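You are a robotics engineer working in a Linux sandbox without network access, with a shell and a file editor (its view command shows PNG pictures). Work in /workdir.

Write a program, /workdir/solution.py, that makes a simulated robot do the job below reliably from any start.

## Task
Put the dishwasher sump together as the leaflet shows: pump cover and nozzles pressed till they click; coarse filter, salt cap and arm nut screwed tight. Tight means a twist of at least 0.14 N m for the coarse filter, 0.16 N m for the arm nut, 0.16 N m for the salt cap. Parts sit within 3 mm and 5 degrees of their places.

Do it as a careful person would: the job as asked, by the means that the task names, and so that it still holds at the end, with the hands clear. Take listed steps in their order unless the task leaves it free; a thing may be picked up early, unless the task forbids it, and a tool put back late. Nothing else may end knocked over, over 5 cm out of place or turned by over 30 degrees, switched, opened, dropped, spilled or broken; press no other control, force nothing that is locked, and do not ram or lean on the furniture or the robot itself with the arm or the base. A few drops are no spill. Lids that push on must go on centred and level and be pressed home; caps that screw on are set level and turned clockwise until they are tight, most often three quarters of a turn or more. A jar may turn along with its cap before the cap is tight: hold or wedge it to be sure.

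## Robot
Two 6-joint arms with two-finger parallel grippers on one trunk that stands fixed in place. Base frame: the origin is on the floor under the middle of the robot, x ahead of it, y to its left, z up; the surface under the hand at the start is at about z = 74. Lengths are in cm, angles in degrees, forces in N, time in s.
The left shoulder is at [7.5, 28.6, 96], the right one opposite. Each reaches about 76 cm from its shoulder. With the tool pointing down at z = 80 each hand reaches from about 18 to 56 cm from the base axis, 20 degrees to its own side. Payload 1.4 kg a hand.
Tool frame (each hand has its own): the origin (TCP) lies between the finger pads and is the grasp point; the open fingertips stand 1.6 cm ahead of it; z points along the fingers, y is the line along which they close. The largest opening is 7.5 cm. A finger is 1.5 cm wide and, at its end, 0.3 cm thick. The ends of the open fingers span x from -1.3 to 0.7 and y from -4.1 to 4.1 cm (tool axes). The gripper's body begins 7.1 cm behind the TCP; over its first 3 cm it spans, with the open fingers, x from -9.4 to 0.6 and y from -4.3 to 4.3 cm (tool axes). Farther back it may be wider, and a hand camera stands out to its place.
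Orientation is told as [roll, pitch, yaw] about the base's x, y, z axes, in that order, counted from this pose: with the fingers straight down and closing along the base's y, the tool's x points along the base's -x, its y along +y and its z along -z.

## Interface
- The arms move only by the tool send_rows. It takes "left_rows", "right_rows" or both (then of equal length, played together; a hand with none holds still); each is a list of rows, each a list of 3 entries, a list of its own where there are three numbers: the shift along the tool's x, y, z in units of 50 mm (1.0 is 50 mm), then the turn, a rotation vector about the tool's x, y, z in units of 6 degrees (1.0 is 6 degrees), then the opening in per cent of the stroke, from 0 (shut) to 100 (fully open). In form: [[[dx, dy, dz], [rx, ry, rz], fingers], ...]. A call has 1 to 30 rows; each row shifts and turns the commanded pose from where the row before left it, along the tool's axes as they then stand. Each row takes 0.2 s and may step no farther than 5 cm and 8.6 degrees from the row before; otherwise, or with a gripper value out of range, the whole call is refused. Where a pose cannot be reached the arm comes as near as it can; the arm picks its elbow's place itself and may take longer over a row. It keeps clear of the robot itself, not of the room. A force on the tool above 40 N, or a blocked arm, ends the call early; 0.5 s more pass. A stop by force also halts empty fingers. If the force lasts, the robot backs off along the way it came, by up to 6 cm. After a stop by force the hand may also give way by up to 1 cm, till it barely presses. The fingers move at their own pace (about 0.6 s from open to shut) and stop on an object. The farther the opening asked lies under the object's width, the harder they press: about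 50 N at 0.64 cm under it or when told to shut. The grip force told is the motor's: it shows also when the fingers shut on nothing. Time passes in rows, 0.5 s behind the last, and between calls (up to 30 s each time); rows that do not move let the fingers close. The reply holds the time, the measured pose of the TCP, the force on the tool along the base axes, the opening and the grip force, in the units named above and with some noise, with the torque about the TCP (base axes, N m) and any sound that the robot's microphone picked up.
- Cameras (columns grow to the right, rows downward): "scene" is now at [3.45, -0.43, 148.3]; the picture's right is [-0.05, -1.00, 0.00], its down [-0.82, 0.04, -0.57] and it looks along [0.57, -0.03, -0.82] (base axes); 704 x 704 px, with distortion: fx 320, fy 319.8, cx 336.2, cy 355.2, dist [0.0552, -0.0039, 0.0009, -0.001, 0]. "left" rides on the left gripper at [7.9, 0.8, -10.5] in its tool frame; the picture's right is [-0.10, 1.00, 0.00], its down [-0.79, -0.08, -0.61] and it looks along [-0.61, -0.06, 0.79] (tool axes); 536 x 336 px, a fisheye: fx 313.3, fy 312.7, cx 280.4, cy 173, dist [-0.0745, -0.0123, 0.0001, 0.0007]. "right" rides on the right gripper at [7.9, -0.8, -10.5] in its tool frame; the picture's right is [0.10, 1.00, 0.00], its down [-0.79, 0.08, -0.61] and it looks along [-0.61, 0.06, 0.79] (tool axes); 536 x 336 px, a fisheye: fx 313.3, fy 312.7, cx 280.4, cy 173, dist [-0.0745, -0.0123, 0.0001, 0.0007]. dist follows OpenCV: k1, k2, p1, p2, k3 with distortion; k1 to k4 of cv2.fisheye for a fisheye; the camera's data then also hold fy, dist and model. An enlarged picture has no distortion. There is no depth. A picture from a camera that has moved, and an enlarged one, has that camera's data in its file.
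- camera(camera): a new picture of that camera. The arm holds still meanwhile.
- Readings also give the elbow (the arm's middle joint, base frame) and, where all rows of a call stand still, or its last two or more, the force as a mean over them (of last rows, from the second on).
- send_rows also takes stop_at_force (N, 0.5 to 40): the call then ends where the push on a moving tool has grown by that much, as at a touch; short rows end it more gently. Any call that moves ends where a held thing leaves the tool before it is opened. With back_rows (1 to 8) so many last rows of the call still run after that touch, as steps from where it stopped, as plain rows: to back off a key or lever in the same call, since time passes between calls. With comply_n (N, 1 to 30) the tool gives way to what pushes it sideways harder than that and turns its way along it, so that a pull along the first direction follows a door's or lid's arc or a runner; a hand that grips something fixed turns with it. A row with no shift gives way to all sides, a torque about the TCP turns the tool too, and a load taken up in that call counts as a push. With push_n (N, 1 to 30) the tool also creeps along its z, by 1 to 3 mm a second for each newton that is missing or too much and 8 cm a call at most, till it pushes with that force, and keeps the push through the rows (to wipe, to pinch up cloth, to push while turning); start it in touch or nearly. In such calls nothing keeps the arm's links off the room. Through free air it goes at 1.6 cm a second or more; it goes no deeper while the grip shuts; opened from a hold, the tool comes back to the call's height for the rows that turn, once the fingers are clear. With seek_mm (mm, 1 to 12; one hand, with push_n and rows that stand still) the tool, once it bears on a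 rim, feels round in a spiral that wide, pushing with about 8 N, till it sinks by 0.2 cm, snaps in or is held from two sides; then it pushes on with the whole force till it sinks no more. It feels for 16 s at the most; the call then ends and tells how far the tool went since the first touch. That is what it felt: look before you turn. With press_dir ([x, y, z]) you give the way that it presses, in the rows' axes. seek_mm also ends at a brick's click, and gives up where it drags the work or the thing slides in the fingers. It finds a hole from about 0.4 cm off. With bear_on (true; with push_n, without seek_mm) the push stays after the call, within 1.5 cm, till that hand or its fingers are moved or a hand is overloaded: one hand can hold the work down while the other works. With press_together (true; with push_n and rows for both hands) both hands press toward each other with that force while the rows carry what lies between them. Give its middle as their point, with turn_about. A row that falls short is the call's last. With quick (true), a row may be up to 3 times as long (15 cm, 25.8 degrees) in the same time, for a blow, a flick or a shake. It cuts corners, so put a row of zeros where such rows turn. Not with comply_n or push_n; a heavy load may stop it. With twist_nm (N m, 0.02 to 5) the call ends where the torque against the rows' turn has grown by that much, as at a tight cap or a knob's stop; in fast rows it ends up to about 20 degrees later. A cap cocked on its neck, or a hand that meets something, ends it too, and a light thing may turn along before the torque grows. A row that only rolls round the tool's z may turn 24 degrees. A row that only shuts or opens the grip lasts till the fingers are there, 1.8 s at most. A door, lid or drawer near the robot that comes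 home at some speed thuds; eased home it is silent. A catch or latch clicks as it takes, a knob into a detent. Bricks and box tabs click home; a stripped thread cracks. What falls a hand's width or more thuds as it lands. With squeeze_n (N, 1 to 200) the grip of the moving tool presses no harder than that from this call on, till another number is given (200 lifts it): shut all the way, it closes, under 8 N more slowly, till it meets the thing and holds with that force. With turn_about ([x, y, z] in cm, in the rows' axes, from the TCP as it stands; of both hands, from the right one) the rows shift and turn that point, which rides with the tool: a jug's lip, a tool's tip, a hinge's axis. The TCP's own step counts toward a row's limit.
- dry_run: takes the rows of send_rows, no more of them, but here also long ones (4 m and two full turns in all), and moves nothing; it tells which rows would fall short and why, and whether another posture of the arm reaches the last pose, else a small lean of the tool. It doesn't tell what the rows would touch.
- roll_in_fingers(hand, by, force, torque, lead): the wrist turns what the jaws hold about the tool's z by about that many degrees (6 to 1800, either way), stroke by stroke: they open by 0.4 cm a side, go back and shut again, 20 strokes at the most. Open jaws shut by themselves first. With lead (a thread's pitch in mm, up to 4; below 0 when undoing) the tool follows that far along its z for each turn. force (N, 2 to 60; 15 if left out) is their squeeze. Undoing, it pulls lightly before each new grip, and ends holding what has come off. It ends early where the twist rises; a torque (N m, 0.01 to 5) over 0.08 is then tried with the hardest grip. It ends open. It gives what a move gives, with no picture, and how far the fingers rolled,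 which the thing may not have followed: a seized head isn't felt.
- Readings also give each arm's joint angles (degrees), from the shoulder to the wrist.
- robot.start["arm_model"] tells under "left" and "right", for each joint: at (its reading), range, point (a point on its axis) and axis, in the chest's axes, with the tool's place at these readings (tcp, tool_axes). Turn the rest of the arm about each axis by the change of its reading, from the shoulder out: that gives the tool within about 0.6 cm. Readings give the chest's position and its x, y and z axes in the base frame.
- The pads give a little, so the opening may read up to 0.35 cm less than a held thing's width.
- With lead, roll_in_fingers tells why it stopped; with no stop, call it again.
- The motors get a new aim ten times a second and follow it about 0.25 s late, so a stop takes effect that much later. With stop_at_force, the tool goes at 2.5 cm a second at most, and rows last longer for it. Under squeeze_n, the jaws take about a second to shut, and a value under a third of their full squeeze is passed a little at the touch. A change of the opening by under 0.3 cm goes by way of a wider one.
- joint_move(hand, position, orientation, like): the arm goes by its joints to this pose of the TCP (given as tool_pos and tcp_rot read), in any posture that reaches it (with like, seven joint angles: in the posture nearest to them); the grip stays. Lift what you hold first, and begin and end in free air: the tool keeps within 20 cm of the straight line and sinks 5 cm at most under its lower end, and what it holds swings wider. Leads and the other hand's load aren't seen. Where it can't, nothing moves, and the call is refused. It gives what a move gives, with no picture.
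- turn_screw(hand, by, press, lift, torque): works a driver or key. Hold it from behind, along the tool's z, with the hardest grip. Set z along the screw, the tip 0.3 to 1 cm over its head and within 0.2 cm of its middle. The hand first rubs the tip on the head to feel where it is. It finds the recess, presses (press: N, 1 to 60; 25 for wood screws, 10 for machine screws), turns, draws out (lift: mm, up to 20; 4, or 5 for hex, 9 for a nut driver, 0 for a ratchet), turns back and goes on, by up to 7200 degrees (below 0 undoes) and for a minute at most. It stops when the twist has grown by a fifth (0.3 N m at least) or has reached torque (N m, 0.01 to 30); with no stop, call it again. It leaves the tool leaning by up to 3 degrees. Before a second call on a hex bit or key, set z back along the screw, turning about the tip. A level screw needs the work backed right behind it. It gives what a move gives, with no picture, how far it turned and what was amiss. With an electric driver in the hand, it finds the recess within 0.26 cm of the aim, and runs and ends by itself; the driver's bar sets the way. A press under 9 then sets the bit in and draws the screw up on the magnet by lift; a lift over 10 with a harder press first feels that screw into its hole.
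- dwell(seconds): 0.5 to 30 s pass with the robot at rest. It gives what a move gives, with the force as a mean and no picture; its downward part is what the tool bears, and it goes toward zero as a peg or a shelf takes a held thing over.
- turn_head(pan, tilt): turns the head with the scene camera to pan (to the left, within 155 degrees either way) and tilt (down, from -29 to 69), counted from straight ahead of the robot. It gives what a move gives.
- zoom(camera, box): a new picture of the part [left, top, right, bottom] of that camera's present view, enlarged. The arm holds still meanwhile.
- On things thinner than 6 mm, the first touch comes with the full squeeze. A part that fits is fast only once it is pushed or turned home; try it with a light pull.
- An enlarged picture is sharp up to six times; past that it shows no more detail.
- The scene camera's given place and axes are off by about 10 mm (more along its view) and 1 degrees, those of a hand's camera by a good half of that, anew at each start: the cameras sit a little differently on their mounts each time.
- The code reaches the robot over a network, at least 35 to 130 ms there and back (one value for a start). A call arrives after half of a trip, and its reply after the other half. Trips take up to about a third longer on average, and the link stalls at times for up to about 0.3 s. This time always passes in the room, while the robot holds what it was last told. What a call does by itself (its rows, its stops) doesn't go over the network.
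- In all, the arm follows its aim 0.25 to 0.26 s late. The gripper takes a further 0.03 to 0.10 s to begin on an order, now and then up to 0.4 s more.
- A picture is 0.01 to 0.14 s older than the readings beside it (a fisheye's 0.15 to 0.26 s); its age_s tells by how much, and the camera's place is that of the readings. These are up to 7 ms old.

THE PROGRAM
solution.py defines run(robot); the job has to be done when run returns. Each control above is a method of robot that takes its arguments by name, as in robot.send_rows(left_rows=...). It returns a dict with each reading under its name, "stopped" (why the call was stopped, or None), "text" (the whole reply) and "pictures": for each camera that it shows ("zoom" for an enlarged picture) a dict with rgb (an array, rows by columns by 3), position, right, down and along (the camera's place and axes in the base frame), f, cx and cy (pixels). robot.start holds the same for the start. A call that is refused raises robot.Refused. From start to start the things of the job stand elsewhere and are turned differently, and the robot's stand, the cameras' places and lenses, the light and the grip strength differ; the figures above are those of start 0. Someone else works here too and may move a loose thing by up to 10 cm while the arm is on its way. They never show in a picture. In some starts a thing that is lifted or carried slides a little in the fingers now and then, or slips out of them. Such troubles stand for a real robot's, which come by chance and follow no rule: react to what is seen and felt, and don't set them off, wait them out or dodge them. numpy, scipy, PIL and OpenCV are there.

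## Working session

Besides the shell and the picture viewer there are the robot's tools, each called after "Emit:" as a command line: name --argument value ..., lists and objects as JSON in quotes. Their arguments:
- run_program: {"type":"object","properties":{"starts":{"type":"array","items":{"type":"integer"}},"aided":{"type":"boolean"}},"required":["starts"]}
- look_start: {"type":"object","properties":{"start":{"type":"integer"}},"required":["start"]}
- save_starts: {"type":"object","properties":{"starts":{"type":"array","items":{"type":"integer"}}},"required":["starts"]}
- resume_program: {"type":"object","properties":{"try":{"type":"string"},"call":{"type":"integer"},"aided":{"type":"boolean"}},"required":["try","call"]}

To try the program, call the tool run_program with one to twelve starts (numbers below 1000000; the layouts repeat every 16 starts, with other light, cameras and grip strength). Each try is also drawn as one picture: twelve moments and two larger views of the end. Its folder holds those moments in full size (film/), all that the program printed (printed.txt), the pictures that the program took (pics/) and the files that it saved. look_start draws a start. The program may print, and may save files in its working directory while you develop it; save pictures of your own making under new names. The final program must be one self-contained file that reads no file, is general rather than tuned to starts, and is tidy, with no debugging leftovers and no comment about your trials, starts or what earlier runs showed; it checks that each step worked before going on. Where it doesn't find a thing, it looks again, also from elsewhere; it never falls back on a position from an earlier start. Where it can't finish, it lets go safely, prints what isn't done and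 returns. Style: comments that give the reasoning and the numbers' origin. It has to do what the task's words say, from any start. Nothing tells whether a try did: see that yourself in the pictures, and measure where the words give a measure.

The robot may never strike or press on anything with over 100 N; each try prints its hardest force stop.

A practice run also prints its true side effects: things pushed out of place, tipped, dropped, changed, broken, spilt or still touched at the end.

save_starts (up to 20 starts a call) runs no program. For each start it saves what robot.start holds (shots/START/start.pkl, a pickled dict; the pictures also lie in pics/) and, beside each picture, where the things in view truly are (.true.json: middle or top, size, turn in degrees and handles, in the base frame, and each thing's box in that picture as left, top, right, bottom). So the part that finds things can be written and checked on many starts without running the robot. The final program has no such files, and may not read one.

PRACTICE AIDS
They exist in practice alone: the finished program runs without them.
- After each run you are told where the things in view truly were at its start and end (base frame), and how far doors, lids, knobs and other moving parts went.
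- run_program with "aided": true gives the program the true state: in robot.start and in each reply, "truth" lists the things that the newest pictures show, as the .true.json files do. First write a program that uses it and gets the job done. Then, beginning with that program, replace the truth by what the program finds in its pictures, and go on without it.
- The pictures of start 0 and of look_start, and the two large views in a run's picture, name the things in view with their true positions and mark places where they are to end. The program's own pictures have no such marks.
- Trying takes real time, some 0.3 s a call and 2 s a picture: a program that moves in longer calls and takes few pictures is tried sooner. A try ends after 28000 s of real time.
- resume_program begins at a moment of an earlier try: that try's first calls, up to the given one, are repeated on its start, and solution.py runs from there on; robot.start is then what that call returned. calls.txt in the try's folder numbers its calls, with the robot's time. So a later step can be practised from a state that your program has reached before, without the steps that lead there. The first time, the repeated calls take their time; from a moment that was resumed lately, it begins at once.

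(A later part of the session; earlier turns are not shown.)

```bash
cd /workdir && cat src/95_job.py; cat dev/full.py; cat dev/drop.py
```

```text
# ----------------------------------------------------------------------------------------------
# Fitting the parts.
# ----------------------------------------------------------------------------------------------
# The task asks for 0.14 and 0.16 N m. The joints' friction blurs the reading by up to 0.1 N m,
# and the threads bear more than the fingers can pass on, so about twice that is safe both ways.
TIGHT = 0.3
ATTEMPTS = 8
# Where to aim, time after time, when a part comes down on a rim. The chamfers catch about 0.15 cm.
ASIDE = 0.15 * np.array([(0, 0, 0), (0, 0, 0), (1, 0, 0), (-1, 0, 0), (0, 1, 0), (0, -1, 0), (0, 0, 0)])


class Job(Finder):
    def seat_of(self, step, like=None):
        """Where the step's part belongs; of the turns that look the same, the one nearest to like."""
        mate, period = self.things[step.mate].pose, self.things[step.part].period
        seat = upright(*apply(mate, step.place), yaw_of(mate))
        if like is None:
            return seat
        astray = wrapped(yaw_of(like) - yaw_of(seat), period) if period and not step.thread else 0
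        return upright(*seat[:3, 3], yaw_of(like) - astray)

    def outward(self, step):
        """For a nozzle, the way from the spindle to its hole; for other parts zero."""
        if step.mate != self.bar.name:
            return np.zeros(3)
        return np.sign(step.place[0]) * turned(yaw_of(self.bar.pose))[:, 0]

    def pressed_seat(self, step, like):
        """The nozzle arm has play: it tips by 3.3 degrees under a nozzle, which has to lean with it."""
        return nudged(self.seat_of(step, like), np.r_[0, 0, 0, 3.3 * DEG * np.cross(UP, self.outward(step))])

    def align(self, arm, step):
        """Looks afresh at the load and at what it goes on to. Gives the seat."""
        view = self.sight_load(arm)
        slide = offset(inv(arm.hold), arm.grasp)
        if norm(slide[:3]) > 0.9 or slide[2] < -0.35 or norm(slide[3:5]) > 12 * DEG:
            raise Mishap(f"the {step.part} has slid too far in the fingers")
        if step.mate == self.bar.name:
            self.sight_bar(arm, view)
        elif not self.sight_sump(arm, view):
            raise Mishap("the sump is not seen past the fingers")
        return self.pressed_seat(step, arm.held)

    def enter(self, arm, seat, gate, outward):
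        """Down to a rim and a little past it.

        A nozzle that touches its hole first kicks the nozzle arm aside. So it lands farther out,
        where it tips and pins the arm, and slides in from there."""
        landing = shifted(seat, 0.7 * outward)
        for above in (0.5, 0.25):
            self.sink(arm, landing, gate + above)
        if norm((arm.held - landing)[:2, 3]) > 0.1:
            self.sink(arm, landing, gate + 0.1)
        height = self.sink(arm, landing, max(gate - 0.5, 0))
        if outward.any() and height > gate - 0.15:
            self.sink(arm, landing, gate - 0.5)
        for _ in range(4):
            if (arm.held - seat)[:3, 3] @ outward < 0.15:
                break
            self.sink(arm, shifted(seat, -0.1 * outward), gate - 0.4)

    def passes(self, arm, seat, gate, step):
        """Whether the load drops past a rim, by itself or after a light rub.

        A rim under 0.5 cm high is lost in the doubt of the readings, and is left to the last look."""
        def under(limit):
            if any(step.hole):    # caught off its middle, it tips in the fingers and does not stop the hand
                self.sight_load(arm)
            note("   hole", apply(arm.held, step.hole)[2] - seat[2, 3])
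            return apply(arm.held, step.hole)[2] - seat[2, 3] < limit

        if under(gate - 0.35):
            return True
        self.sink(arm, seat, max(gate - 0.6, -0.1))
        if under(gate - 0.35):
            return True
        # The soft wrist takes up most of the rub, which shifts the load by about 0.2 cm only.
        self.bear(arm, seat, 1.2 if any(step.hole) else 2, min(0.9, gate / 2))
        return under(max(gate - 0.35, 0.5))

    def land(self, arm, seat):
        """The last of the way down. Each time that the load falls short, the arm leans on it more."""
        if arm.held[2, 3] - seat[2, 3] > 0.9:
            self.sink(arm, seat, 0.6)
            if self.sink(arm, seat, 0.3) > 1.2:
                raise Mishap(f"the {arm.load.name} sticks on its way down")
        for _ in range(3):
            if self.sink(arm, seat, -0.15) < 0.12:
                break

    def clicks(self, arm, seat):
        """Presses ever harder until the click is heard; these catches give at 4 to 12 N."""
        for push in (3, 6, 9, 12, 15):
            if "snap" in arm.heard or "click" in arm.heard or norm((arm.held - seat)[:2, 3]) > 0.6:
                break
            arm.make_up(seat[:3, 3], 0.6, 0, 0.5)
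            self.bear(arm, seat, push, 0.35 if push == 3 else 0)
        return "snap" in arm.heard or "click" in arm.heard

    def swing(self, arm, axis, angle, pace=5 * DEG, **options):
        """Turns the load about an upright axis by pace a row. Gives whether a twist ended that."""
        held = arm.held
        angles = np.linspace(0, angle, int(abs(angle) / pace) + 2)[1:]
        return arm.move(*[upright(*axis[:2], held[2, 3], yaw_of(held) + part) @ inv(arm.hold) for part in angles],
                        **options)

    def catches(self, arm, seat, step):
        """Starts a thread with a first stroke under light pressure, and tries it with a light pull."""
        if self.bear(arm, seat, 3, 0.35) > step.gates[-1] - 0.1:
            return False
        for _ in range(3):
            arm.make_up(seat[:3, 3], 0.5, 0, 0.5)
            if self.swing(arm, seat[:3, 3], -FIRST_STROKE / 3, 2 * DEG, push=4, twist_nm=TIGHT):
                self.swing(arm, seat[:3, 3], wrapped(yaw_of(seat) - yaw_of(arm.held)) + 5 * DEG)    # cocked
                return False
            note("   start", offset(arm.held, seat) * U, arm.twist)
        low = arm.held[2, 3] - seat[2, 3]
        arm.lag[2] = 0
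        return self.bear(arm, self.seat_of(step, arm.held), -4) < low + 0.45

    def lower(self, arm, seat, step):
        """Takes the load down past each rim in turn, and at the last one gets it to click or catch."""
        self.travel(arm, shifted(seat, UP * (step.gates[0] + 2.6)) @ inv(arm.hold))
        seat, arm.heard = self.align(arm, step), ""
        for gate in step.gates:
            for aside in ASIDE:
                # In stages and always downward, so that the joints' friction keeps to one side.
                for above, turn in ((1.5, 0.8), (0.85, 0.5)):
                    if arm.held[2, 3] - seat[2, 3] > gate + above + 0.2:
                        self.sink(arm, seat, gate + above, turn)
                seat = frame(seat, self.align(arm, step)[:3, 3])
                target = shifted(seat, aside)
                self.enter(arm, target, gate, self.outward(step))
                if gate == step.gates[-1] and (step.clicks or step.thread):
                    arm.load.fast = self.clicks(arm, target) if step.clicks else self.catches(arm, target, step)
                    if arm.load.fast:
                        break
                elif self.passes(arm, target, gate, step):
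                    break
                note("  BLOCKED", gate, aside)
                arm.lag = np.zeros(6)
                arm.move(shifted(arm.pose, UP * 1.2), shifted(seat, UP * (gate + 1.8)) @ inv(arm.hold), stride=1.0)
            else:
                raise Mishap(f"the {step.part} does not go on")

    def regrip(self, arm, thing, pitch, start, look):
        """Lets go of a part on its thread, swings back to the yaw start and takes it again."""
        arm.release()
        grip, yaw = thing.grips[0], start - yaw_of(thing.pose)
        if thing.period:    # a rib is taken by its ends and by its sides in turn
            quarters = np.floor((yaw + 3 * DEG) / (np.pi / 2))
            arm.opening = grip.width + 3 * PLAY
            grip, yaw = thing.grips[0 if quarters % 2 else 1], quarters * np.pi / 2
            arm.play([arm.aim])
        back = wrapped(arm.yaw - yaw_of(thing.pose) - yaw)
        way = [thing.pose @ grasp(grip, pitch, yaw + part) for part in np.linspace(back, 0, int(abs(back) / 0.12) + 2)]
        arm.move(*[shifted(pose, UP * 0.2) for pose in way])
        if look:
            self.sight_placed(arm, thing, doubt(0.05, 0.15, 0.3, 3))
            thing.pose = upright(*thing.pose[:3, 3], yaw_of(thing.pose))
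        self.close_on(arm, thing, thing.pose @ grasp(grip, pitch, yaw), grip.width)
        thing.pose = upright(*thing.pose[:3, 3], arm.yaw - yaw)
        arm.load, arm.hold = thing, inv(arm.pose) @ thing.pose

    def screw(self, arm, step):
        """Stroke by stroke, until a fresh grip can turn the part no further with the twist TIGHT."""
        thing, seat = arm.load, self.seat_of(step)
        thing.pose = upright(*seat[:2, 3], np.clip(arm.held[2, 3], seat[2, 3], seat[2, 3] + step.thread), yaw_of(arm.held))
        pitch, start = stroke_for(arm, thing, self.models(thing))
        note("SCREW", pitch / DEG, start / DEG)
        tight = False
        for count in range(round(2 * step.thread / step.lead * 2 * np.pi / STROKE) + 3):
            self.regrip(arm, thing, pitch, start, look=count % 6 == 0)    # which keeps its height known
            angle = -25 * DEG if tight else wrapped(start - STROKE - arm.yaw)
            stopped = self.swing(arm, seat[:3, 3], angle, (1.5 if tight else 5) * DEG, twist_nm=TIGHT, squeeze_n=45)
            gone = wrapped(yaw_of(thing.pose) - yaw_of(arm.held))
            note("  stroke", gone / DEG, arm.twist, arm.force, arm.width, truth(arm.reply, thing))
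            height = max(thing.pose[2, 3] - step.lead * gone / (2 * np.pi), seat[2, 3])
            thing.pose = upright(*seat[:2, 3], height, yaw_of(arm.held))
            if tight and stopped:
                return
            tight = stopped
        raise Mishap(f"the {thing.name} does not get tight")

    def misfit(self, step):
        """By how much the part is off its seat, as a share of the 3 mm and 5 degrees allowed."""
        pose = self.things[step.part].pose
        seat, middle = self.seat_of(step, pose), self.things[step.part].shape.middle
        shift = apply(pose, middle) - apply(seat, middle)
        turn = norm(offset(pose, seat)[3:]) if step.part != "valve ball" else 0
        note("SEATED", step.part, shift, offset(pose, seat)[3:] / DEG, truth(self.robot.last, self.things[step.part]))
        return max(norm(shift[:2]) / 0.3, abs(shift[2]) / 0.3, turn / (5 * DEG))

    def check(self, arm, step):
        """Looks, if need be from two places, whether the part sits as it should."""
        thing, seen = self.things[step.part], False
        for again in (False, True):
            if again:
                self.travel(arm, nudged(arm.pose, np.r_[turned(arm.yaw) @ (-1, 0, 2), 0, 0, 0]))
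            if step.mate == self.bar.name:
                self.sight_bar(arm)
            if self.sight_placed(arm, thing, doubt(0.2, 0.3, 1.5, 3)):
                seen = True
                if self.misfit(step) < 1:
                    return
        thing.stray = not (seen and thing.fast)
        raise Mishap(f"the {thing.name} does not sit right" if seen else f"the {thing.name} is not seen on its seat")

    def straighten(self):
        """Turns the nozzle arm along the sump, as the leaflet shows it."""
        bar, arm = self.bar, self.arms["right"]
        step = next(step for step in STEPS if step.part == bar.name)
        grips = [Grip(2.55, 0.4, RIB_SIDES, side * (INNER_HOLE + OUTER_HOLE) / 2) for side in (-1, 1)]
        for _ in range(7):
            self.take_turn(arm)
            yaw = arm.bearing(bar.centre)
            self.travel(arm, frame(leaning(yaw, 22 * DEG), bar.centre + turned(yaw) @ (-4, 0, 9)))
            self.sight_bar(arm)
            seat = self.seat_of(step, bar.pose)
            angle = wrapped(yaw_of(seat) - yaw_of(bar.pose))
            note("STRAIGHT", angle / DEG)
            if abs(angle) < 2.5 * DEG:
                return
            plan = planned(self.arms.values(), bar, bar.pose, self.models(bar), grips=grips)
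            self.take_hold(plan, bar)
            for _ in range(2):
                plan.arm.make_up(plan.arm.pose[:3, 3], height=0)
                self.swing(plan.arm, seat[:3, 3], np.clip(wrapped(yaw_of(seat) - yaw_of(plan.arm.held)), -0.2, 0.2), DEG)
            self.let_go(plan.arm)
            bar.tried = ()
        raise Mishap("the nozzle arm does not lie along the sump")

    def bring(self, step):
        """Gets the part into a hand that can seat it. Gives that arm and the seat, turned to suit it."""
        thing = self.things[step.part]
        for _ in range(6):
            plan, taken, place = self.next_move(thing, shifted(self.seat_of(step), UP * step.thread), step.thread > 0)
            self.pick(plan, taken)
            if place is None:
                return plan.arm, self.seat_of(step, plan.seat)
            self.put_down(plan.arm, place)
            taken.tried = ()
            if taken.stray:
                self.locate(taken)
        raise Mishap(f"the {thing.name} cannot be taken so that it can be seated")

    def fit(self, step):
        thing = self.things[step.part]
        if step.mate == self.bar.name:
            self.straighten()
        self.locate(thing)
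        thing.fast &= norm((thing.pose - self.seat_of(step))[:3, 3]) < 1.2
        if thing.fast:
            plan = planned(self.arms.values(), thing, thing.pose, self.models(thing))
            arm = plan.arm
            self.take_hold(plan, thing)
            thing.stray = False
            if step.clicks:
                self.bear(arm, self.pressed_seat(step, thing.pose), 9)
        else:
            arm, seat = self.bring(step)
            self.lower(arm, seat, step)
        if step.thread:
            self.screw(arm, step)
        elif not step.clicks:
            self.land(arm, self.seat_of(step, arm.held))
        self.let_go(arm)
        thing.pose = self.seat_of(step, thing.pose)
        self.check(arm, step)
        self.loose.remove(thing)

    def set_aside(self, arm):
        """Puts down on the mat what the hand still carries, upright if it sits in the fingers so."""
        thing = arm.load
        arm.lag = np.zeros(6)
        self.lift(arm, 3)
        try:
            self.sight_load(arm)
            place = self.free_place(arm, thing, inv(arm.hold), arm.width)[1]
        except Mishap:
            thing.stray, place = True, None
        if arm.width < 0.2:
            thing.pose = arm.load = None
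            return
        if place is None:
            spot = self.open_spot(arm, thing)
            place = thing.shape.lying(frame(leaning(arm.bearing(spot), 15 * DEG)) @ arm.hold, spot)
        self.put_down(arm, place)

    def clear_hands(self):
        """Leaves both hands empty and parked."""
        for arm in self.arms.values():
            if arm.load and not arm.load.fast and arm.load in self.loose:
                self.set_aside(arm)
            if arm.opening == 0:
                arm.release()
            self.park(arm)

    def begin(self):
        for arm in self.arms.values():
            self.park(arm)
            arm.find_mount()
        self.find_sump()

    def persist(self, task):
        """Whether the task worked, at once or with cleared hands and a fresh look."""
        for attempt in range(ATTEMPTS):
            try:
                if attempt:
                    self.clear_hands()
                task()
                return True
            except (Mishap, self.robot.Refused) as trouble:
                print(f"Setback: {trouble}.")
                note("MISHAP", trouble, self.robot.n)
        return False

    def run(self):
        tasks = [("finding the sump", self.begin)]
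        tasks += [(step.part, functools.partial(self.fit, step)) for step in STEPS]
        tasks.append(("laying the nozzle arm along the sump", self.straighten))
        tasks = tasks[-getattr(self, "left", 99):]    #dev
        while tasks and self.persist(tasks[0][1]):
            del tasks[0]
            self.left = len(tasks); checkpoint(self, tasks[0][0] if tasks else "end")    #dev
        self.persist(self.clear_hands)
        print("Not done: " + ", ".join(name for name, _ in tasks) if tasks else "The sump is put together.")


def run(robot):
    Job(robot).run()
import sys; sys.path.insert(0,'/workdir/dev')
from lib import *
def run(robot):
    make(Job,robot).run()
import sys; sys.path.insert(0,'/workdir/dev')
from lib import *
import lib,traceback
N=['green nozzle 1','yellow nozzle 1','green nozzle 2','yellow nozzle 2']
SETS=[(0,['valve ball','pump impeller','pump cover']),(0,['pump cover','flat sieve','valve ball']),(1,['fine filter','coarse filter']),(1,['coarse filter','salt cap','thrust ring']),
      (1,['nozzle arm','arm nut','thrust ring']),(1,N[:2]),(1,N[1:3]),(1,['arm nut','nozzle arm','salt cap'])]
def run(robot,sets=SETS,reps=3,limit=1700):
    J=make(Job,robot); R=J.robot
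    key=lambda T:{t['name']:t['centre'] for t in T if 'nozzle' not in t['name'] and 'marker' not in t['name']}; me=key(robot.start['truth'])
    k=max(range(16),key=lambda i:sum(me.get(n)==c for n,c in key(json.load(open(f'/workdir/shots/{i}/pics/000_scene.true.json'))['things']).items()))
    rng=np.random.default_rng(int(time.time())+k); armed=[0]
    def send_rows(**kw):
        raw=Logged.__getattr__(R,'send_rows')
        if not armed[0]: return raw(**kw)
        armed[0]=0; key=[x for x in kw if 'rows' in x][0]; rows=kw[key]; j=rng.integers(1,len(rows)); w=J.arms[key[:-5]].width
        raw(**{key:rows[:j]+[[a,b,min(100,(w+.8)/.075)] for a,b,_ in rows[j:j+2]]})
        return dict(raw(**{key:[[[0,0,0],[0,0,0],0]]}),stopped='DROP')
    R.__dict__['send_rows']=send_rows
    J.begin(); sieve,parts=sets[k%len(sets)]
    if sieve: J.persist(lambda:J.fit(STEPS[3]))
    so=J.seat_of
    J.seat_of=lambda step,like=None: so(step if step.mate=='sump' else step._replace(mate='sump',place=(SPINDLE[0]+step.place[0],SPINDLE[1],10.4)),like)
    for name in parts:
        step=next(s for s in STEPS if s.part==name); th=J.things[name]
        for i in range(reps+1):
            got=[]
            def task(): J.locate(th); got[:]=J.bring(step)
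            n=R.n
            try: ok=J.persist(task)
            except Exception: traceback.print_exc(limit=-2); ok=False
            if not ok: print('FAILED',name,n,R.n); J.persist(J.clear_hands); break
            arm,seat=got; print('got',name,R.n-n,'tilt %d/%s'%(tilt_of(arm.held)/DEG,[t[2] for t in truth(R.last,th)]))
            if i==reps or time.time()-J.t0>limit: J.persist(J.clear_hands); break
            armed[0]=1; th.tried=()
            try: J.travel(arm, shifted(seat, UP * (step.gates[0] + 2.6)) @ inv(arm.hold))
            except Mishap: pass
            th.pose=arm.held; P=th.pose; J.persist(J.clear_hands); R.camera(camera='scene'); Q,th.pose=th.pose,P
            T=[(t[0],t[2]) for t in truth(R.last,th)]; th.pose=Q; print('drop',R.n,*T); note('DROPPED',R.n,name,T)
        if time.time()-J.t0>limit: break
```

```bash
cd /workdir && cat src/30_view.py src/40_fit.py src/60_search.py; cat dev/lib.py; cat dev/ed.py; cat tmp/u.py tmp/s1.py; nproc
```

```text
class View:
    """An enlarged picture, which is a plain pinhole view, and where its camera is thought to be."""

    def __init__(self, picture, pose):
        self.rgb = np.asarray(picture["rgb"])
        self.size = self.rgb.shape[0]
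        self.f = float(picture["f"])
        self.centre = np.array([picture["cx"], picture["cy"]], float) - 0.5
        self.pose = pose
        self.blind = np.zeros(self.rgb.shape[:2], np.uint8)    # where the robot itself shows
        # The square root lifts edges in the dark tub to the weight of those on the bright table;
        # colour counts more than brightness, because shadows have none.
        red, green, blue = cv2.split(20 * np.sqrt(self.rgb.astype(np.float32) + 8))
        self.image = cv2.merge([cv2.GaussianBlur((red + green + blue) / 3, (0, 0), 0.6),
                                cv2.GaussianBlur(0.9 * (red - green), (0, 0), 0.9),
                                cv2.GaussianBlur(0.3 * (red + green - 2 * blue), (0, 0), 0.9)])
        self._maps = {}

    def project(self, points):
        """Pixels of points that are given in the camera's frame."""
        return self.centre + self.f * points[..., :2] / np.maximum(points[..., 2:], 0.1)

    def pixels(self, points):
        return self.project(apply(inv(self.pose), points))

    def ground(self, pixels, z):
        """Where the rays through these pixels meet the height z."""
        flat = (np.asarray(pixels, float) - self.centre) / self.f
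        rays = flat @ self.pose[:3, :2].T + self.pose[:3, 2]
        return self.pose[:3, 3] + rays * (z - self.pose[2, 3]) / rays[..., 2:]

    def shows(self, pixels, margin=4):
        inside = ((pixels > margin) & (pixels < self.size - 1 - margin)).all(-1)
        index = np.clip(pixels, 0, self.size - 1).astype(int)
        return inside & (self.blind[index[..., 1], index[..., 0]] == 0)

    def edges(self, things, others=()):
        """The visible edge points and directions of things, a list of (shape, pose).

        others may hide them. Edges that pass close behind another thing are left out too,
        because it is just how the two stand to each other that is not yet known."""
        eye = self.pose[:3, 3]
        found = [(pose, *shape.edges(apply(inv(pose), eye))) for shape, pose in things]
        points = np.vstack([apply(pose, p) for pose, p, _ in found])
        tangents = np.vstack([t @ pose[:3, :3].T for pose, _, t in found])
        keep = self.shows(self.pixels(points)) & ((points - eye) @ self.pose[:3, 2] > 3)
        keep &= np.abs((unit(points - eye) * tangents).sum(1)) < 0.97
        points, tangents = points[keep], tangents[keep]
        beside = [0.12 * sign * self.pose[:3, axis] for axis in (0, 1) for sign in (-1, 1)]
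        for group, shifts, skin in ((things, [0], 0.04), (others, beside, 0.5)):
            for (shape, pose), shift in itertools.product(group, shifts):
                back = inv(pose)
                keep = ~shape.hides(apply(back, eye), apply(back, points + shift), skin)
                points, tangents = points[keep], tangents[keep]
        return points, tangents

    def outline(self, points, tangents):
        """Pixels and unit normals of edge points."""
        pixels = self.pixels(points)
        along = unit(self.pixels(points + 0.01 * tangents) - pixels)
        return pixels, along[:, ::-1] * (1, -1)

    def crossings(self, pixels, normals, reach, count=5):
        """The strongest edges along each normal: their distances and strengths (0 to 1)."""
        steps = np.arange(-reach - 2, reach + 3, dtype=np.float32)
        total = 0
        for aside in (-2.4, -1.2, 0, 1.2, 2.4):
            grid = ((pixels + aside * normals[:, ::-1] * (1, -1))[:, None]
                    + steps[:, None] * normals[:, None]).astype(np.float32)
            total = total + cv2.remap(self.image, grid, None, cv2.INTER_LINEAR,
                                      borderMode=cv2.BORDER_REPLICATE)
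        slope = norm(total[:, 2:] - total[:, :-2], axis=2) / 10
        before, here, after = slope[:, :-2], slope[:, 1:-1], slope[:, 2:]
        peaks = np.where((here >= before) & (here > after), here, 0)
        places = steps[2:-2] + 0.5 * (after - before) / np.maximum(2 * here - before - after, 1e-6)
        order = np.argsort(-peaks, axis=1)[:, :count]
        peaks = np.take_along_axis(peaks, order, 1)
        places = np.where(peaks > 0, np.take_along_axis(places, order, 1), 99)
        peaks = np.maximum(peaks - 0.6, 0)    # the cameras' grain gives slopes up to about 0.6
        return places, peaks / (peaks + 1.5)

    def tints(self):
        """Brightness, redness and blueness as logarithms."""
        red, green, blue = cv2.split(np.log(cv2.GaussianBlur(self.rgb.astype(np.float32), (0, 0), 1) + 8))
        return cv2.merge([green, red - green, blue - green])

    def thumbnail(self):
        """The tints of every third pixel."""
        return self.tints[::3, ::3].copy()

    def mat(self):
        """The tints of the table's mat, which fills most of a wide picture."""
        return np.median(self.tints[self.size // 4:-self.size // 4:4, ::4], axis=(0, 1))

    def tints_at(self, pixels):
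        """Counted from those of the mat, which takes out the light and the colour cast."""
        index = np.clip(np.round(pixels), 0, self.size - 1).astype(int)
        return self.tints[index[..., 1], index[..., 0]] - self.mat

    def likeness(self, colour, pixels, shade=0.35):
        """How like the colour the picture is at these pixels (0 to 1, over the last axis but one)."""
        miss = self.tints_at(pixels) - colour
        leeway = 0.06 + 0.3 * norm(colour[1:])    # a glint pales a strong colour
        hue = np.exp(-0.5 * (miss[..., 1:] ** 2).sum(-1) / leeway ** 2).mean(-1)
        return hue * np.exp(-0.5 * (miss[..., 0].mean(-1) / shade) ** 2)

    def lattice(self, step):
        return np.mgrid[:self.size:step, :self.size:step].T

    def edge_maps(self, slack):
        """For eight directions: how near each pixel is to an edge that runs that way (0 to 1)."""
        if slack not in self._maps:
            image = cv2.GaussianBlur(self.image, (0, 0), 0.9)
            gx, gy = (cv2.Sobel(image, cv2.CV_32F, a, 1 - a) / 8 for a in (1, 0))
            xx, yy, xy = (gx * gx).sum(2), (gy * gy).sum(2), (gx * gy).sum(2)
            strength = np.maximum(np.hypot(xx - yy, 2 * xy) ** 0.5 - 0.7, 0)
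            strength /= strength + 1.2
            angle = 0.5 * np.arctan2(2 * xy, xx - yy)
            disc = cv2.getStructuringElement(cv2.MORPH_ELLIPSE, (2 * (slack // 2) + 1,) * 2)
            maps = []
            for direction in np.arange(8) * np.pi / 8:
                agrees = np.clip(1.8 - np.abs(wrapped(angle - direction, np.pi)) / 0.24, 0, 1)
                spread = cv2.dilate((strength * agrees).astype(np.float32), disc)
                maps.append(cv2.GaussianBlur(spread, (0, 0), 0.4 * slack))
            self._maps[slack] = np.array(maps)
        return self._maps[slack]

    def match(self, pixels, normals, slack):
        """How well outlines (any leading axes, then points) lie on edges of the picture."""
        direction = np.round(np.arctan2(normals[..., 1], normals[..., 0]) * 8 / np.pi).astype(int) % 8
        index = np.clip(np.round(pixels), 0, self.size - 1).astype(int)
        near = self.edge_maps(slack)[direction, index[..., 1], index[..., 0]]
        return np.where(self.shows(pixels, 1), near, 0.15).mean(-1)


# quality: share of the visible edges that were found; spread: covariance of a nudge of the pose.
Fit = collections.namedtuple("Fit", "pose quality spread count")


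def doubt(across, height, tilt, yaw):
    """A covariance for nudges, from standard deviations in cm and degrees."""
    return np.diag([across, across, height, tilt * DEG, tilt * DEG, yaw * DEG]) ** 2 + 1e-10 * np.eye(6)


def lever(arm):
    """Turns a nudge about one point into the same motion told about a point arm further on."""
    matrix = np.eye(6)
    matrix[:3, 3:] = np.cross(arm, np.eye(3))
    return matrix


def normal_motion(view, points, normals, pivot):
    """How far each edge point moves along its normal, in pixels, per unit of a nudge about pivot."""
    local = apply(inv(view.pose), points)
    depth = local[:, 2:]
    inward = -(normals * local[:, :2]).sum(1, keepdims=True) / depth
    by_shift = view.f / depth * np.hstack([normals, inward]) @ view.pose[:3, :3].T
    return np.hstack([by_shift, np.cross(points - pivot, by_shift)])


def likely_poses(view, parts, pose, prior, others, count):
    """A random search through the prior that narrows down; gives the few best distinct poses."""
    points, tangents = view.edges([(shape, pose @ place) for shape, place in parts], others)
    if len(points) < 12:
        return []
    random = np.random.default_rng(0)
    some = random.permutation(len(points))[:220]
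    points = points[some]
    normals = view.outline(points, tangents[some])[1]
    root = np.linalg.cholesky(prior)
    motion = normal_motion(view, points, normals, pose[:3, 3]) @ root / np.sqrt(len(points))
    _, gains, axes = np.linalg.svd(motion, full_matrices=False)
    root = root @ axes.T
    draws = 1.2 * random.standard_normal((int(np.clip(np.prod(1 + gains / 1.5) * 12, 300, 6000)), 6))
    for slack in (11, 7, 3) if gains[0] > 6 else (5, 3):
        steps = draws @ root.T
        turns = Rotation.from_rotvec(-steps[:, 3:]).as_matrix()
        pixels = view.pixels((points - pose[:3, 3]) @ turns + (pose[:3, 3] + steps[:, :3])[:, None])
        order = np.argsort(0.003 * (draws ** 2).sum(1) - view.match(pixels, normals, slack))[:400]
        best = []
        while len(order) and len(best) < 24:
            best.append(order[0])
            order = order[norm((draws[order] - draws[order[0]]) * gains, axis=1) > 1 + slack / 3]
        kept = draws[best]
        scatter = random.standard_normal((50, *kept.shape)) * np.minimum(0.2 * slack / gains, 0.6)
        draws = np.vstack([kept, (kept + scatter).reshape(-1, 6)])
    return [nudged(pose, root @ draw) for draw in kept[:count]]


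def snapped(views, parts, pose, guess, prior, others, widths=(3.0, 1.5, 0.8)):
    """Pulls the model's edges on to the nearest edges of the pictures, ever more choosily."""
    stiffness = inv(prior)
    for width in widths:
        motions, places, strengths, weights = [], [], [], []
        for view in views:
            points, tangents = view.edges([(shape, pose @ place) for shape, place in parts], others)
            if len(points) < 8:
                continue
            pixels, normals = view.outline(points, tangents)
            motions.append(normal_motion(view, points, normals, pose[:3, 3]))
            place, strength = view.crossings(pixels, normals, int(3 * width) + 2)
            places.append(place)
            strengths.append(strength)
            # Points less than 8 pixels apart share their errors, so they share their weight.
            apart = np.median(norm(np.diff(pixels, axis=0), axis=1))
            weights.append(np.full(len(points), min(apart / 8, 1)))
        if not motions:
            return Fit(guess, 0.0, prior, 0)
        motion, place, strength, weight = map(np.concatenate, (motions, places, strengths, weights))
        step, gone = np.zeros(6), offset(pose, guess)
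        for narrowing in (1, 1, 0.8, 0.8, 0.65, 0.65):
            miss = place - (motion @ step)[:, None]
            pull = strength ** 2 * np.exp(-0.5 * (miss / (width * narrowing)) ** 2)
            pull *= (weight / (pull.sum(1) + 0.15) / (width * narrowing) ** 2)[:, None]
            known = stiffness + motion.T @ (motion * pull.sum(1, keepdims=True))
            step = np.linalg.solve(known, motion.T @ (pull * place).sum(1) - stiffness @ gone)
        pose = nudged(pose, step)
    miss = place - (motion @ step)[:, None]
    found = (np.minimum(strength / 0.5, 1) * np.exp(-0.5 * miss ** 2)).max(1)
    return Fit(pose, np.average(found, weights=weight), inv(known), len(found))


def fitted(views, parts, guess, prior, others=(), tries=3):
    """The pose near guess at which parts, a list of (shape, place), best explain the pictures."""
    starts = [guess] + likely_poses(views[0], parts, guess, prior, others, tries)
    fits = [snapped(views, parts, start, guess, prior, others) for start in starts]
    most = max(fit.count for fit in fits) + 1

    def merit(fit):
        gone = offset(fit.pose, guess)
        return fit.quality * (fit.count / most) ** 0.3 - 0.002 * gone @ np.linalg.solve(prior, gone)

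    return max(fits, key=merit)




# ----------------------------------------------------------------------------------------------
# Finding things with the scene camera.
# ----------------------------------------------------------------------------------------------
def zoomed(robot, camera, lens, points):
    """An enlarged picture that holds the points, which are given in the camera's frame."""
    off_axis = np.arctan2(norm(points[:, :2], axis=1), points[:, 2])
    radius = np.tan(np.minimum(off_axis, 1.2)) if camera == "scene" else off_axis
    pixels = unit(points[:, :2]) * lens["f"] * radius[:, None] + (lens["cx"], lens["cy"])
    size = np.array(lens["rgb"].shape[1::-1])
    half = max(np.ptp(pixels, axis=0).max(), size[0] / 6) / 2    # sharp up to six times
    half = np.minimum(half, size / 2)
    middle = np.clip((pixels.min(0) + pixels.max(0)) / 2, half, size - half)
    box = [int(round(side)) for side in (*(middle - half), *(middle + half))]
    return robot.zoom(camera=camera, box=box)["pictures"]["zoom"]


def told_pose(picture):
    axes = np.array([picture["right"], picture["down"], picture["along"]]).T
    return frame(Rotation.from_matrix(axes).as_matrix(), picture["position"])


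def corners_of(region):
    return np.array([(x, y, TABLE) for x in region[:2] for y in region[2:]], float)


def cube(centre, half):
    return centre + half * np.array(list(itertools.product((-1, 1), repeat=3)))


def paint_of(thing):
    """Points at which the upright thing shows its colour: a small ring, and a stricter set."""
    shape, (radius, height) = thing.shape, thing.paint
    angle = np.arange(20) * np.pi / 10
    ring = np.c_[radius * np.cos(angle), radius * np.sin(angle), 0 * angle + height]
    if shape.reach < 5:
        return ring, ring
    # A long thing must show its colour all along its border: the sieve's holes alone have enough
    # edges to match any outline.
    top = shape.hull[np.abs(shape.hull[:, 2] - height) < 0.7]
    return ring, top - 0.5 * np.sign(top) * (1, 1, 0)


def judged(view, thing, pose, others):
    """How well the picture shows the thing standing about as pose (0 to 1), and its better pose."""
    fit = snapped([view], [(thing.shape, np.eye(4))], pose, pose, doubt(0.4, 0.02, 0.2, 6), others)
    colour = view.likeness(thing.colour, view.pixels(apply(fit.pose, paint_of(thing)[1])))
    return fit.quality * colour ** 0.5 * min(1, fit.count / 40), upright(*fit.pose[:3, 3], yaw_of(fit.pose))


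def searched(view, thing, spots, others):
    """Tries the upright thing on all spots and turned every way. Gives the best (score, pose)s."""
    ring, paint = paint_of(thing)
    colour = view.likeness(thing.colour, view.pixels(spots[:, None] + ring))
    spots = spots[np.argsort(-colour)[:min(2500, (colour > max(0.25, 0.6 * colour.max())).sum())]]
    reach, random, tried = thing.shape.reach, np.random.default_rng(0), []
    tiles = np.floor(spots[:, :2] / (12 + 3 * reach)) @ (1, 100)    # within a tile the same edges show
    for tile, yaw in itertools.product(np.unique(tiles), np.arange(0, thing.period + 1e-6, 0.6 / reach)):
        here = spots[tiles == tile]
        colour = view.likeness(thing.colour, view.pixels(here[:, None] + paint[::len(paint) // 25 + 1] @ turned(-yaw)))
        here, colour = here[colour > 0.4], colour[colour > 0.4]
        if not len(here):
            continue
        points, tangents = view.edges([(thing.shape, upright(*here[0], yaw))])
        if len(points) < 12:
            continue
        some = random.permutation(len(points))[:70]
        normals = view.outline(points[some], tangents[some])[1]
        pixels = view.pixels(points[some] + (here - here[0])[:, None])
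        scores = view.match(pixels, normals, 5 if reach > 5 else 3) * colour ** 0.5
        tried += [(scores[index], *here[index], yaw) for index in np.argsort(-scores)[:40]]
    tried, found = np.array(sorted(tried, reverse=True)), []
    while len(tried) and len(found) < 5:
        found.append(judged(view, thing, upright(*tried[0, 1:]), others))
        apart = tried - tried[0]
        tried = tried[(norm(apart[:, 1:3], axis=1) > 0.8 + 0.1 * reach)
                      | (np.abs(wrapped(apart[:, 4], thing.period or 1)) > 0.5)]
    return best_first(found)
import sys,contextlib,itertools,collections,functools,dataclasses; sys.path.insert(0,'/workdir/dev'); sys.path.insert(0,'/workdir')
from base import *
from mont import mont
from scipy.spatial.transform import Rotation
from scipy.linalg import block_diag
_F=[None]
def note(*a): print(*[round(float(x),3) if isinstance(x,(float,np.floating)) else x for x in a],flush=True,file=_F[0])
U=np.array([1,1,1,57.3,57.3,57.3])
for _f in sorted(glob.glob('/workdir/src/*.py')): exec(compile(open(_f).read(),_f,'exec'))
def told(p): return frame(Rotation.from_matrix(np.array([p['right'],p['down'],p['along']]).T).as_matrix(),p['position'])
def rgbpic(p): p=dict(p); p['rgb']=cv2.imread(p['file'])[...,::-1].copy(); return p
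def draw(v,pts,col=(0,0,255),im=None,s=1):
    if im is None: im=cv2.resize(v.rgb[...,::-1].copy(),None,fx=s,fy=s,interpolation=cv2.INTER_CUBIC)
    for u in v.pixels(pts): cv2.circle(im,tuple(np.clip(((u+.5)*s-.5)*16,-1e6,1e6).astype(int).tolist()),10,col,-1,cv2.LINE_AA,4)
    return im
_n=[0]; _R=[None]
def dump(views,thing,fit,others):
    if _R[0] is None: return
    for v in views:
        _n[0]+=1
        im=draw(v,v.edges([(thing.shape,fit.pose)],others)[0]); cv2.drawContours(im,cv2.findContours(v.blind,cv2.RETR_LIST,cv2.CHAIN_APPROX_SIMPLE)[0],-1,(255,128,0),1)
        cv2.imwrite(f'fit_{_R[0].n:04d}_{_n[0]:03d}_{thing.name.replace(" ","")}.jpg',im)
        with open('fits.pkl','ab') as f: pickle.dump(dict(n=_R[0].n,k=_n[0],name=thing.name,png=cv2.imencode('.png',v.rgb)[1],f=v.f,c=v.centre,pose=v.pose,blind=cv2.imencode('.png',v.blind)[1],fit=tuple(fit),others={t.name:t.pose for t in _R[0].job.things.values() if t.pose is not None and t is not thing}),f)
def fits(run):
    if not os.path.exists(run+'/fits.pkl'): return
    with open(run+'/fits.pkl','rb') as f:
        while True:
            try: yield pickle.load(f)
            except EOFError: return
def viewof(d):
    v=View(dict(rgb=cv2.imdecode(d['png'],1),f=d['f'],cx=d['c'][0]+.5,cy=d['c'][1]+.5),d['pose']); v.blind=cv2.imdecode(d['blind'],0); return v
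def checkpoint(J,tag):
    d=dict(eye=J.eye,lens=J.lens,things={n:t.pose for n,t in J.things.items()},loose=[t.name for t in J.loose],fast=[t.name for t in J.things.values() if t.fast],left=J.left,arms={h:{k:(v.name if k=='load' and v else v) for k,v in a.__dict__.items() if k not in('robot','reply')} for h,a in J.arms.items()})
    pickle.dump(d,open(f'ck_{J.robot.n}.pkl','wb')); note('CK',J.robot.n,tag,'t=%.0f cpu=%.0f sim=%.0f'%(time.time()-J.t0,time.process_time(),J.robot.last.get('time_s',0)))
def make(cls,robot,resume=None):
    R=Logged(robot); _R[0]=R; _F[0]=open('notes.txt','w')
    if resume:
        st=pickle.load(open('/workdir/shots/0/start.pkl','rb')); R.start={**st,**{k:v for k,v in robot.start.items() if k!='pictures'}}
    J=cls(R); R.job=J; J.t0=time.time()
    if resume:
        d=pickle.load(open(glob.glob(f'/workdir/runs/{resume[0]}*/ck_{resume[1]}.pkl')[0],'rb')); R.n=resume[1]; J.eye,J.lens=d['eye'],d['lens']
        for n,p in d['things'].items(): J.things[n].pose=p
        J.loose=[J.things[n] for n in d['loose']]; J.left=len(d['loose'])
        for n in d['fast']: J.things[n].fast=True
        for h,a in J.arms.items():
            a.__dict__.update(d['arms'][h]); a.load=a.load and J.things[a.load]
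    return J
def extra(r): return [l for l in r['text'].split('\n') if not l.startswith(('left_','right_','time_s','chest','head','left joints','right joints','stops so far'))]

def truth(r,thing):
    T=[t for t in r.get("truth",[]) if thing.name.startswith(t["name"])]
    if thing.pose is not None: T=sorted(T,key=lambda t:norm(t['centre']-thing.centre))[:1]
    return [(t["centre"], t["foot_top_z"], t["tilt"], t["yaw"]) for t in T]

def packed(v): return v and dict(png=cv2.imencode('.png',v.rgb)[1],f=v.f,c=v.centre,pose=v.pose,blind=cv2.imencode('.png',v.blind)[1],mat=v.mat)
def stray_note(J,kind,v,thing,centre,found,wide=None,before=None):
    T=truth(J.robot.last,thing); T=sorted(T,key=lambda t:norm(t[0]-centre))[:1]
    note('  ',kind,J.robot.n,centre,*['%.2f%s%d'%(s,np.round(apply(p,thing.shape.middle),1),tilt_of(p)/DEG) for s,p in found[:3]],'true',[(t[0],t[2]) for t in T])
    im=draw(v,v.edges([(thing.shape,found[0][1])],J.models())[0]) if found else v.rgb[...,::-1]
    cv2.imwrite(f'stray_{J.robot.n:04d}_{kind}.jpg',im)
    with open('stray.pkl','ab') as f: pickle.dump(dict(n=J.robot.n,kind=kind,name=thing.name,view=packed(v),wide=packed(wide),before=before,centre=centre,found=found,truth=T,others={t.name:t.pose for t in J.things.values() if t.pose is not None}),f)
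def strays(run):
    with open('/workdir/runs/'+run+'/stray.pkl','rb') as f:
        while True:
            try: yield pickle.load(f)
            except EOFError: return
def unpacked(d):
    v=viewof(d); v.mat=d['mat']; return v
def edit(f,*pairs):
    f='/workdir/src/'+f if '/' not in f else f
    s=open(f).read()
    for a,b in zip(pairs[::2],pairs[1::2]):
        assert s.count(a)==1,(f,a,s.count(a))
        s=s.replace(a,b)
    open(f,'w').write(s)
def between(f,a,b,new):
    """replaces from a up to (not including) b"""
    f='/workdir/src/'+f if '/' not in f else f
    s=open(f).read(); assert s.count(a)==1,(a,s.count(a)); i=s.index(a); j=s.index(b,i+1) if b else len(s)
    open(f,'w').write(s[:i]+new+s[j:])
import sys; sys.path.insert(0,'/workdir/dev')
from lib import *
ims=[]
for a in sys.argv[1:]:
    run,ns=a.split(':')
    for d in strays(run):
        if str(d['n']) in ns.split(','):
            im=cv2.resize(cv2.imdecode(d['view']['png'],1)[...,::-1],(400,400),interpolation=cv2.INTER_CUBIC); im=(255*(im/255)**.7).astype(np.uint8); cv2.putText(im,a[9:11]+str(d['n']),(3,14),0,.5,(0,255,255)); ims.append(im)
while len(ims)%4: ims.append(0*ims[0])
cv2.imwrite('/workdir/tmp/a.jpg',np.vstack([np.hstack(ims[i:i+4]) for i in range(0,len(ims),4)]))
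import sys; sys.path.insert(0,'/workdir/dev')
from lib import *
L=load('/workdir/runs/018_start43')
d=pickle.load(open('/workdir/runs/018_start43/ck_442.pkl','rb'))
K=make_kit()
for n,p in d['things'].items(): K[n].pose=p
def view(n): return View(rgbpic(L[n][3]['pictures']['zoom']),d['eye'])

T=K['nozzle arm']; T.pose=None
others=[t.model for t in K.values() if t.pose is not None]
for b,a in((444,461),(445,462)):
    B,A=view(b),view(a); t=time.time()
    cs=clues(A,T,others,B); print(cs,time.time()-t)
    for c in cs[:2]:
        t=time.time(); f=tumbled(A,T,c,0.8+0.3*T.shape.size,others)
        print(c,['%.2f%s%d'%(s,np.round(apply(p,T.shape.middle),1),tilt_of(p)/DEG) for s,p in f[:3]],time.time()-t)
        if f: print(apply(settled(T,f[0][1],unit(A.pose[:3,3]-c),others,4),T.shape.middle))
2
```

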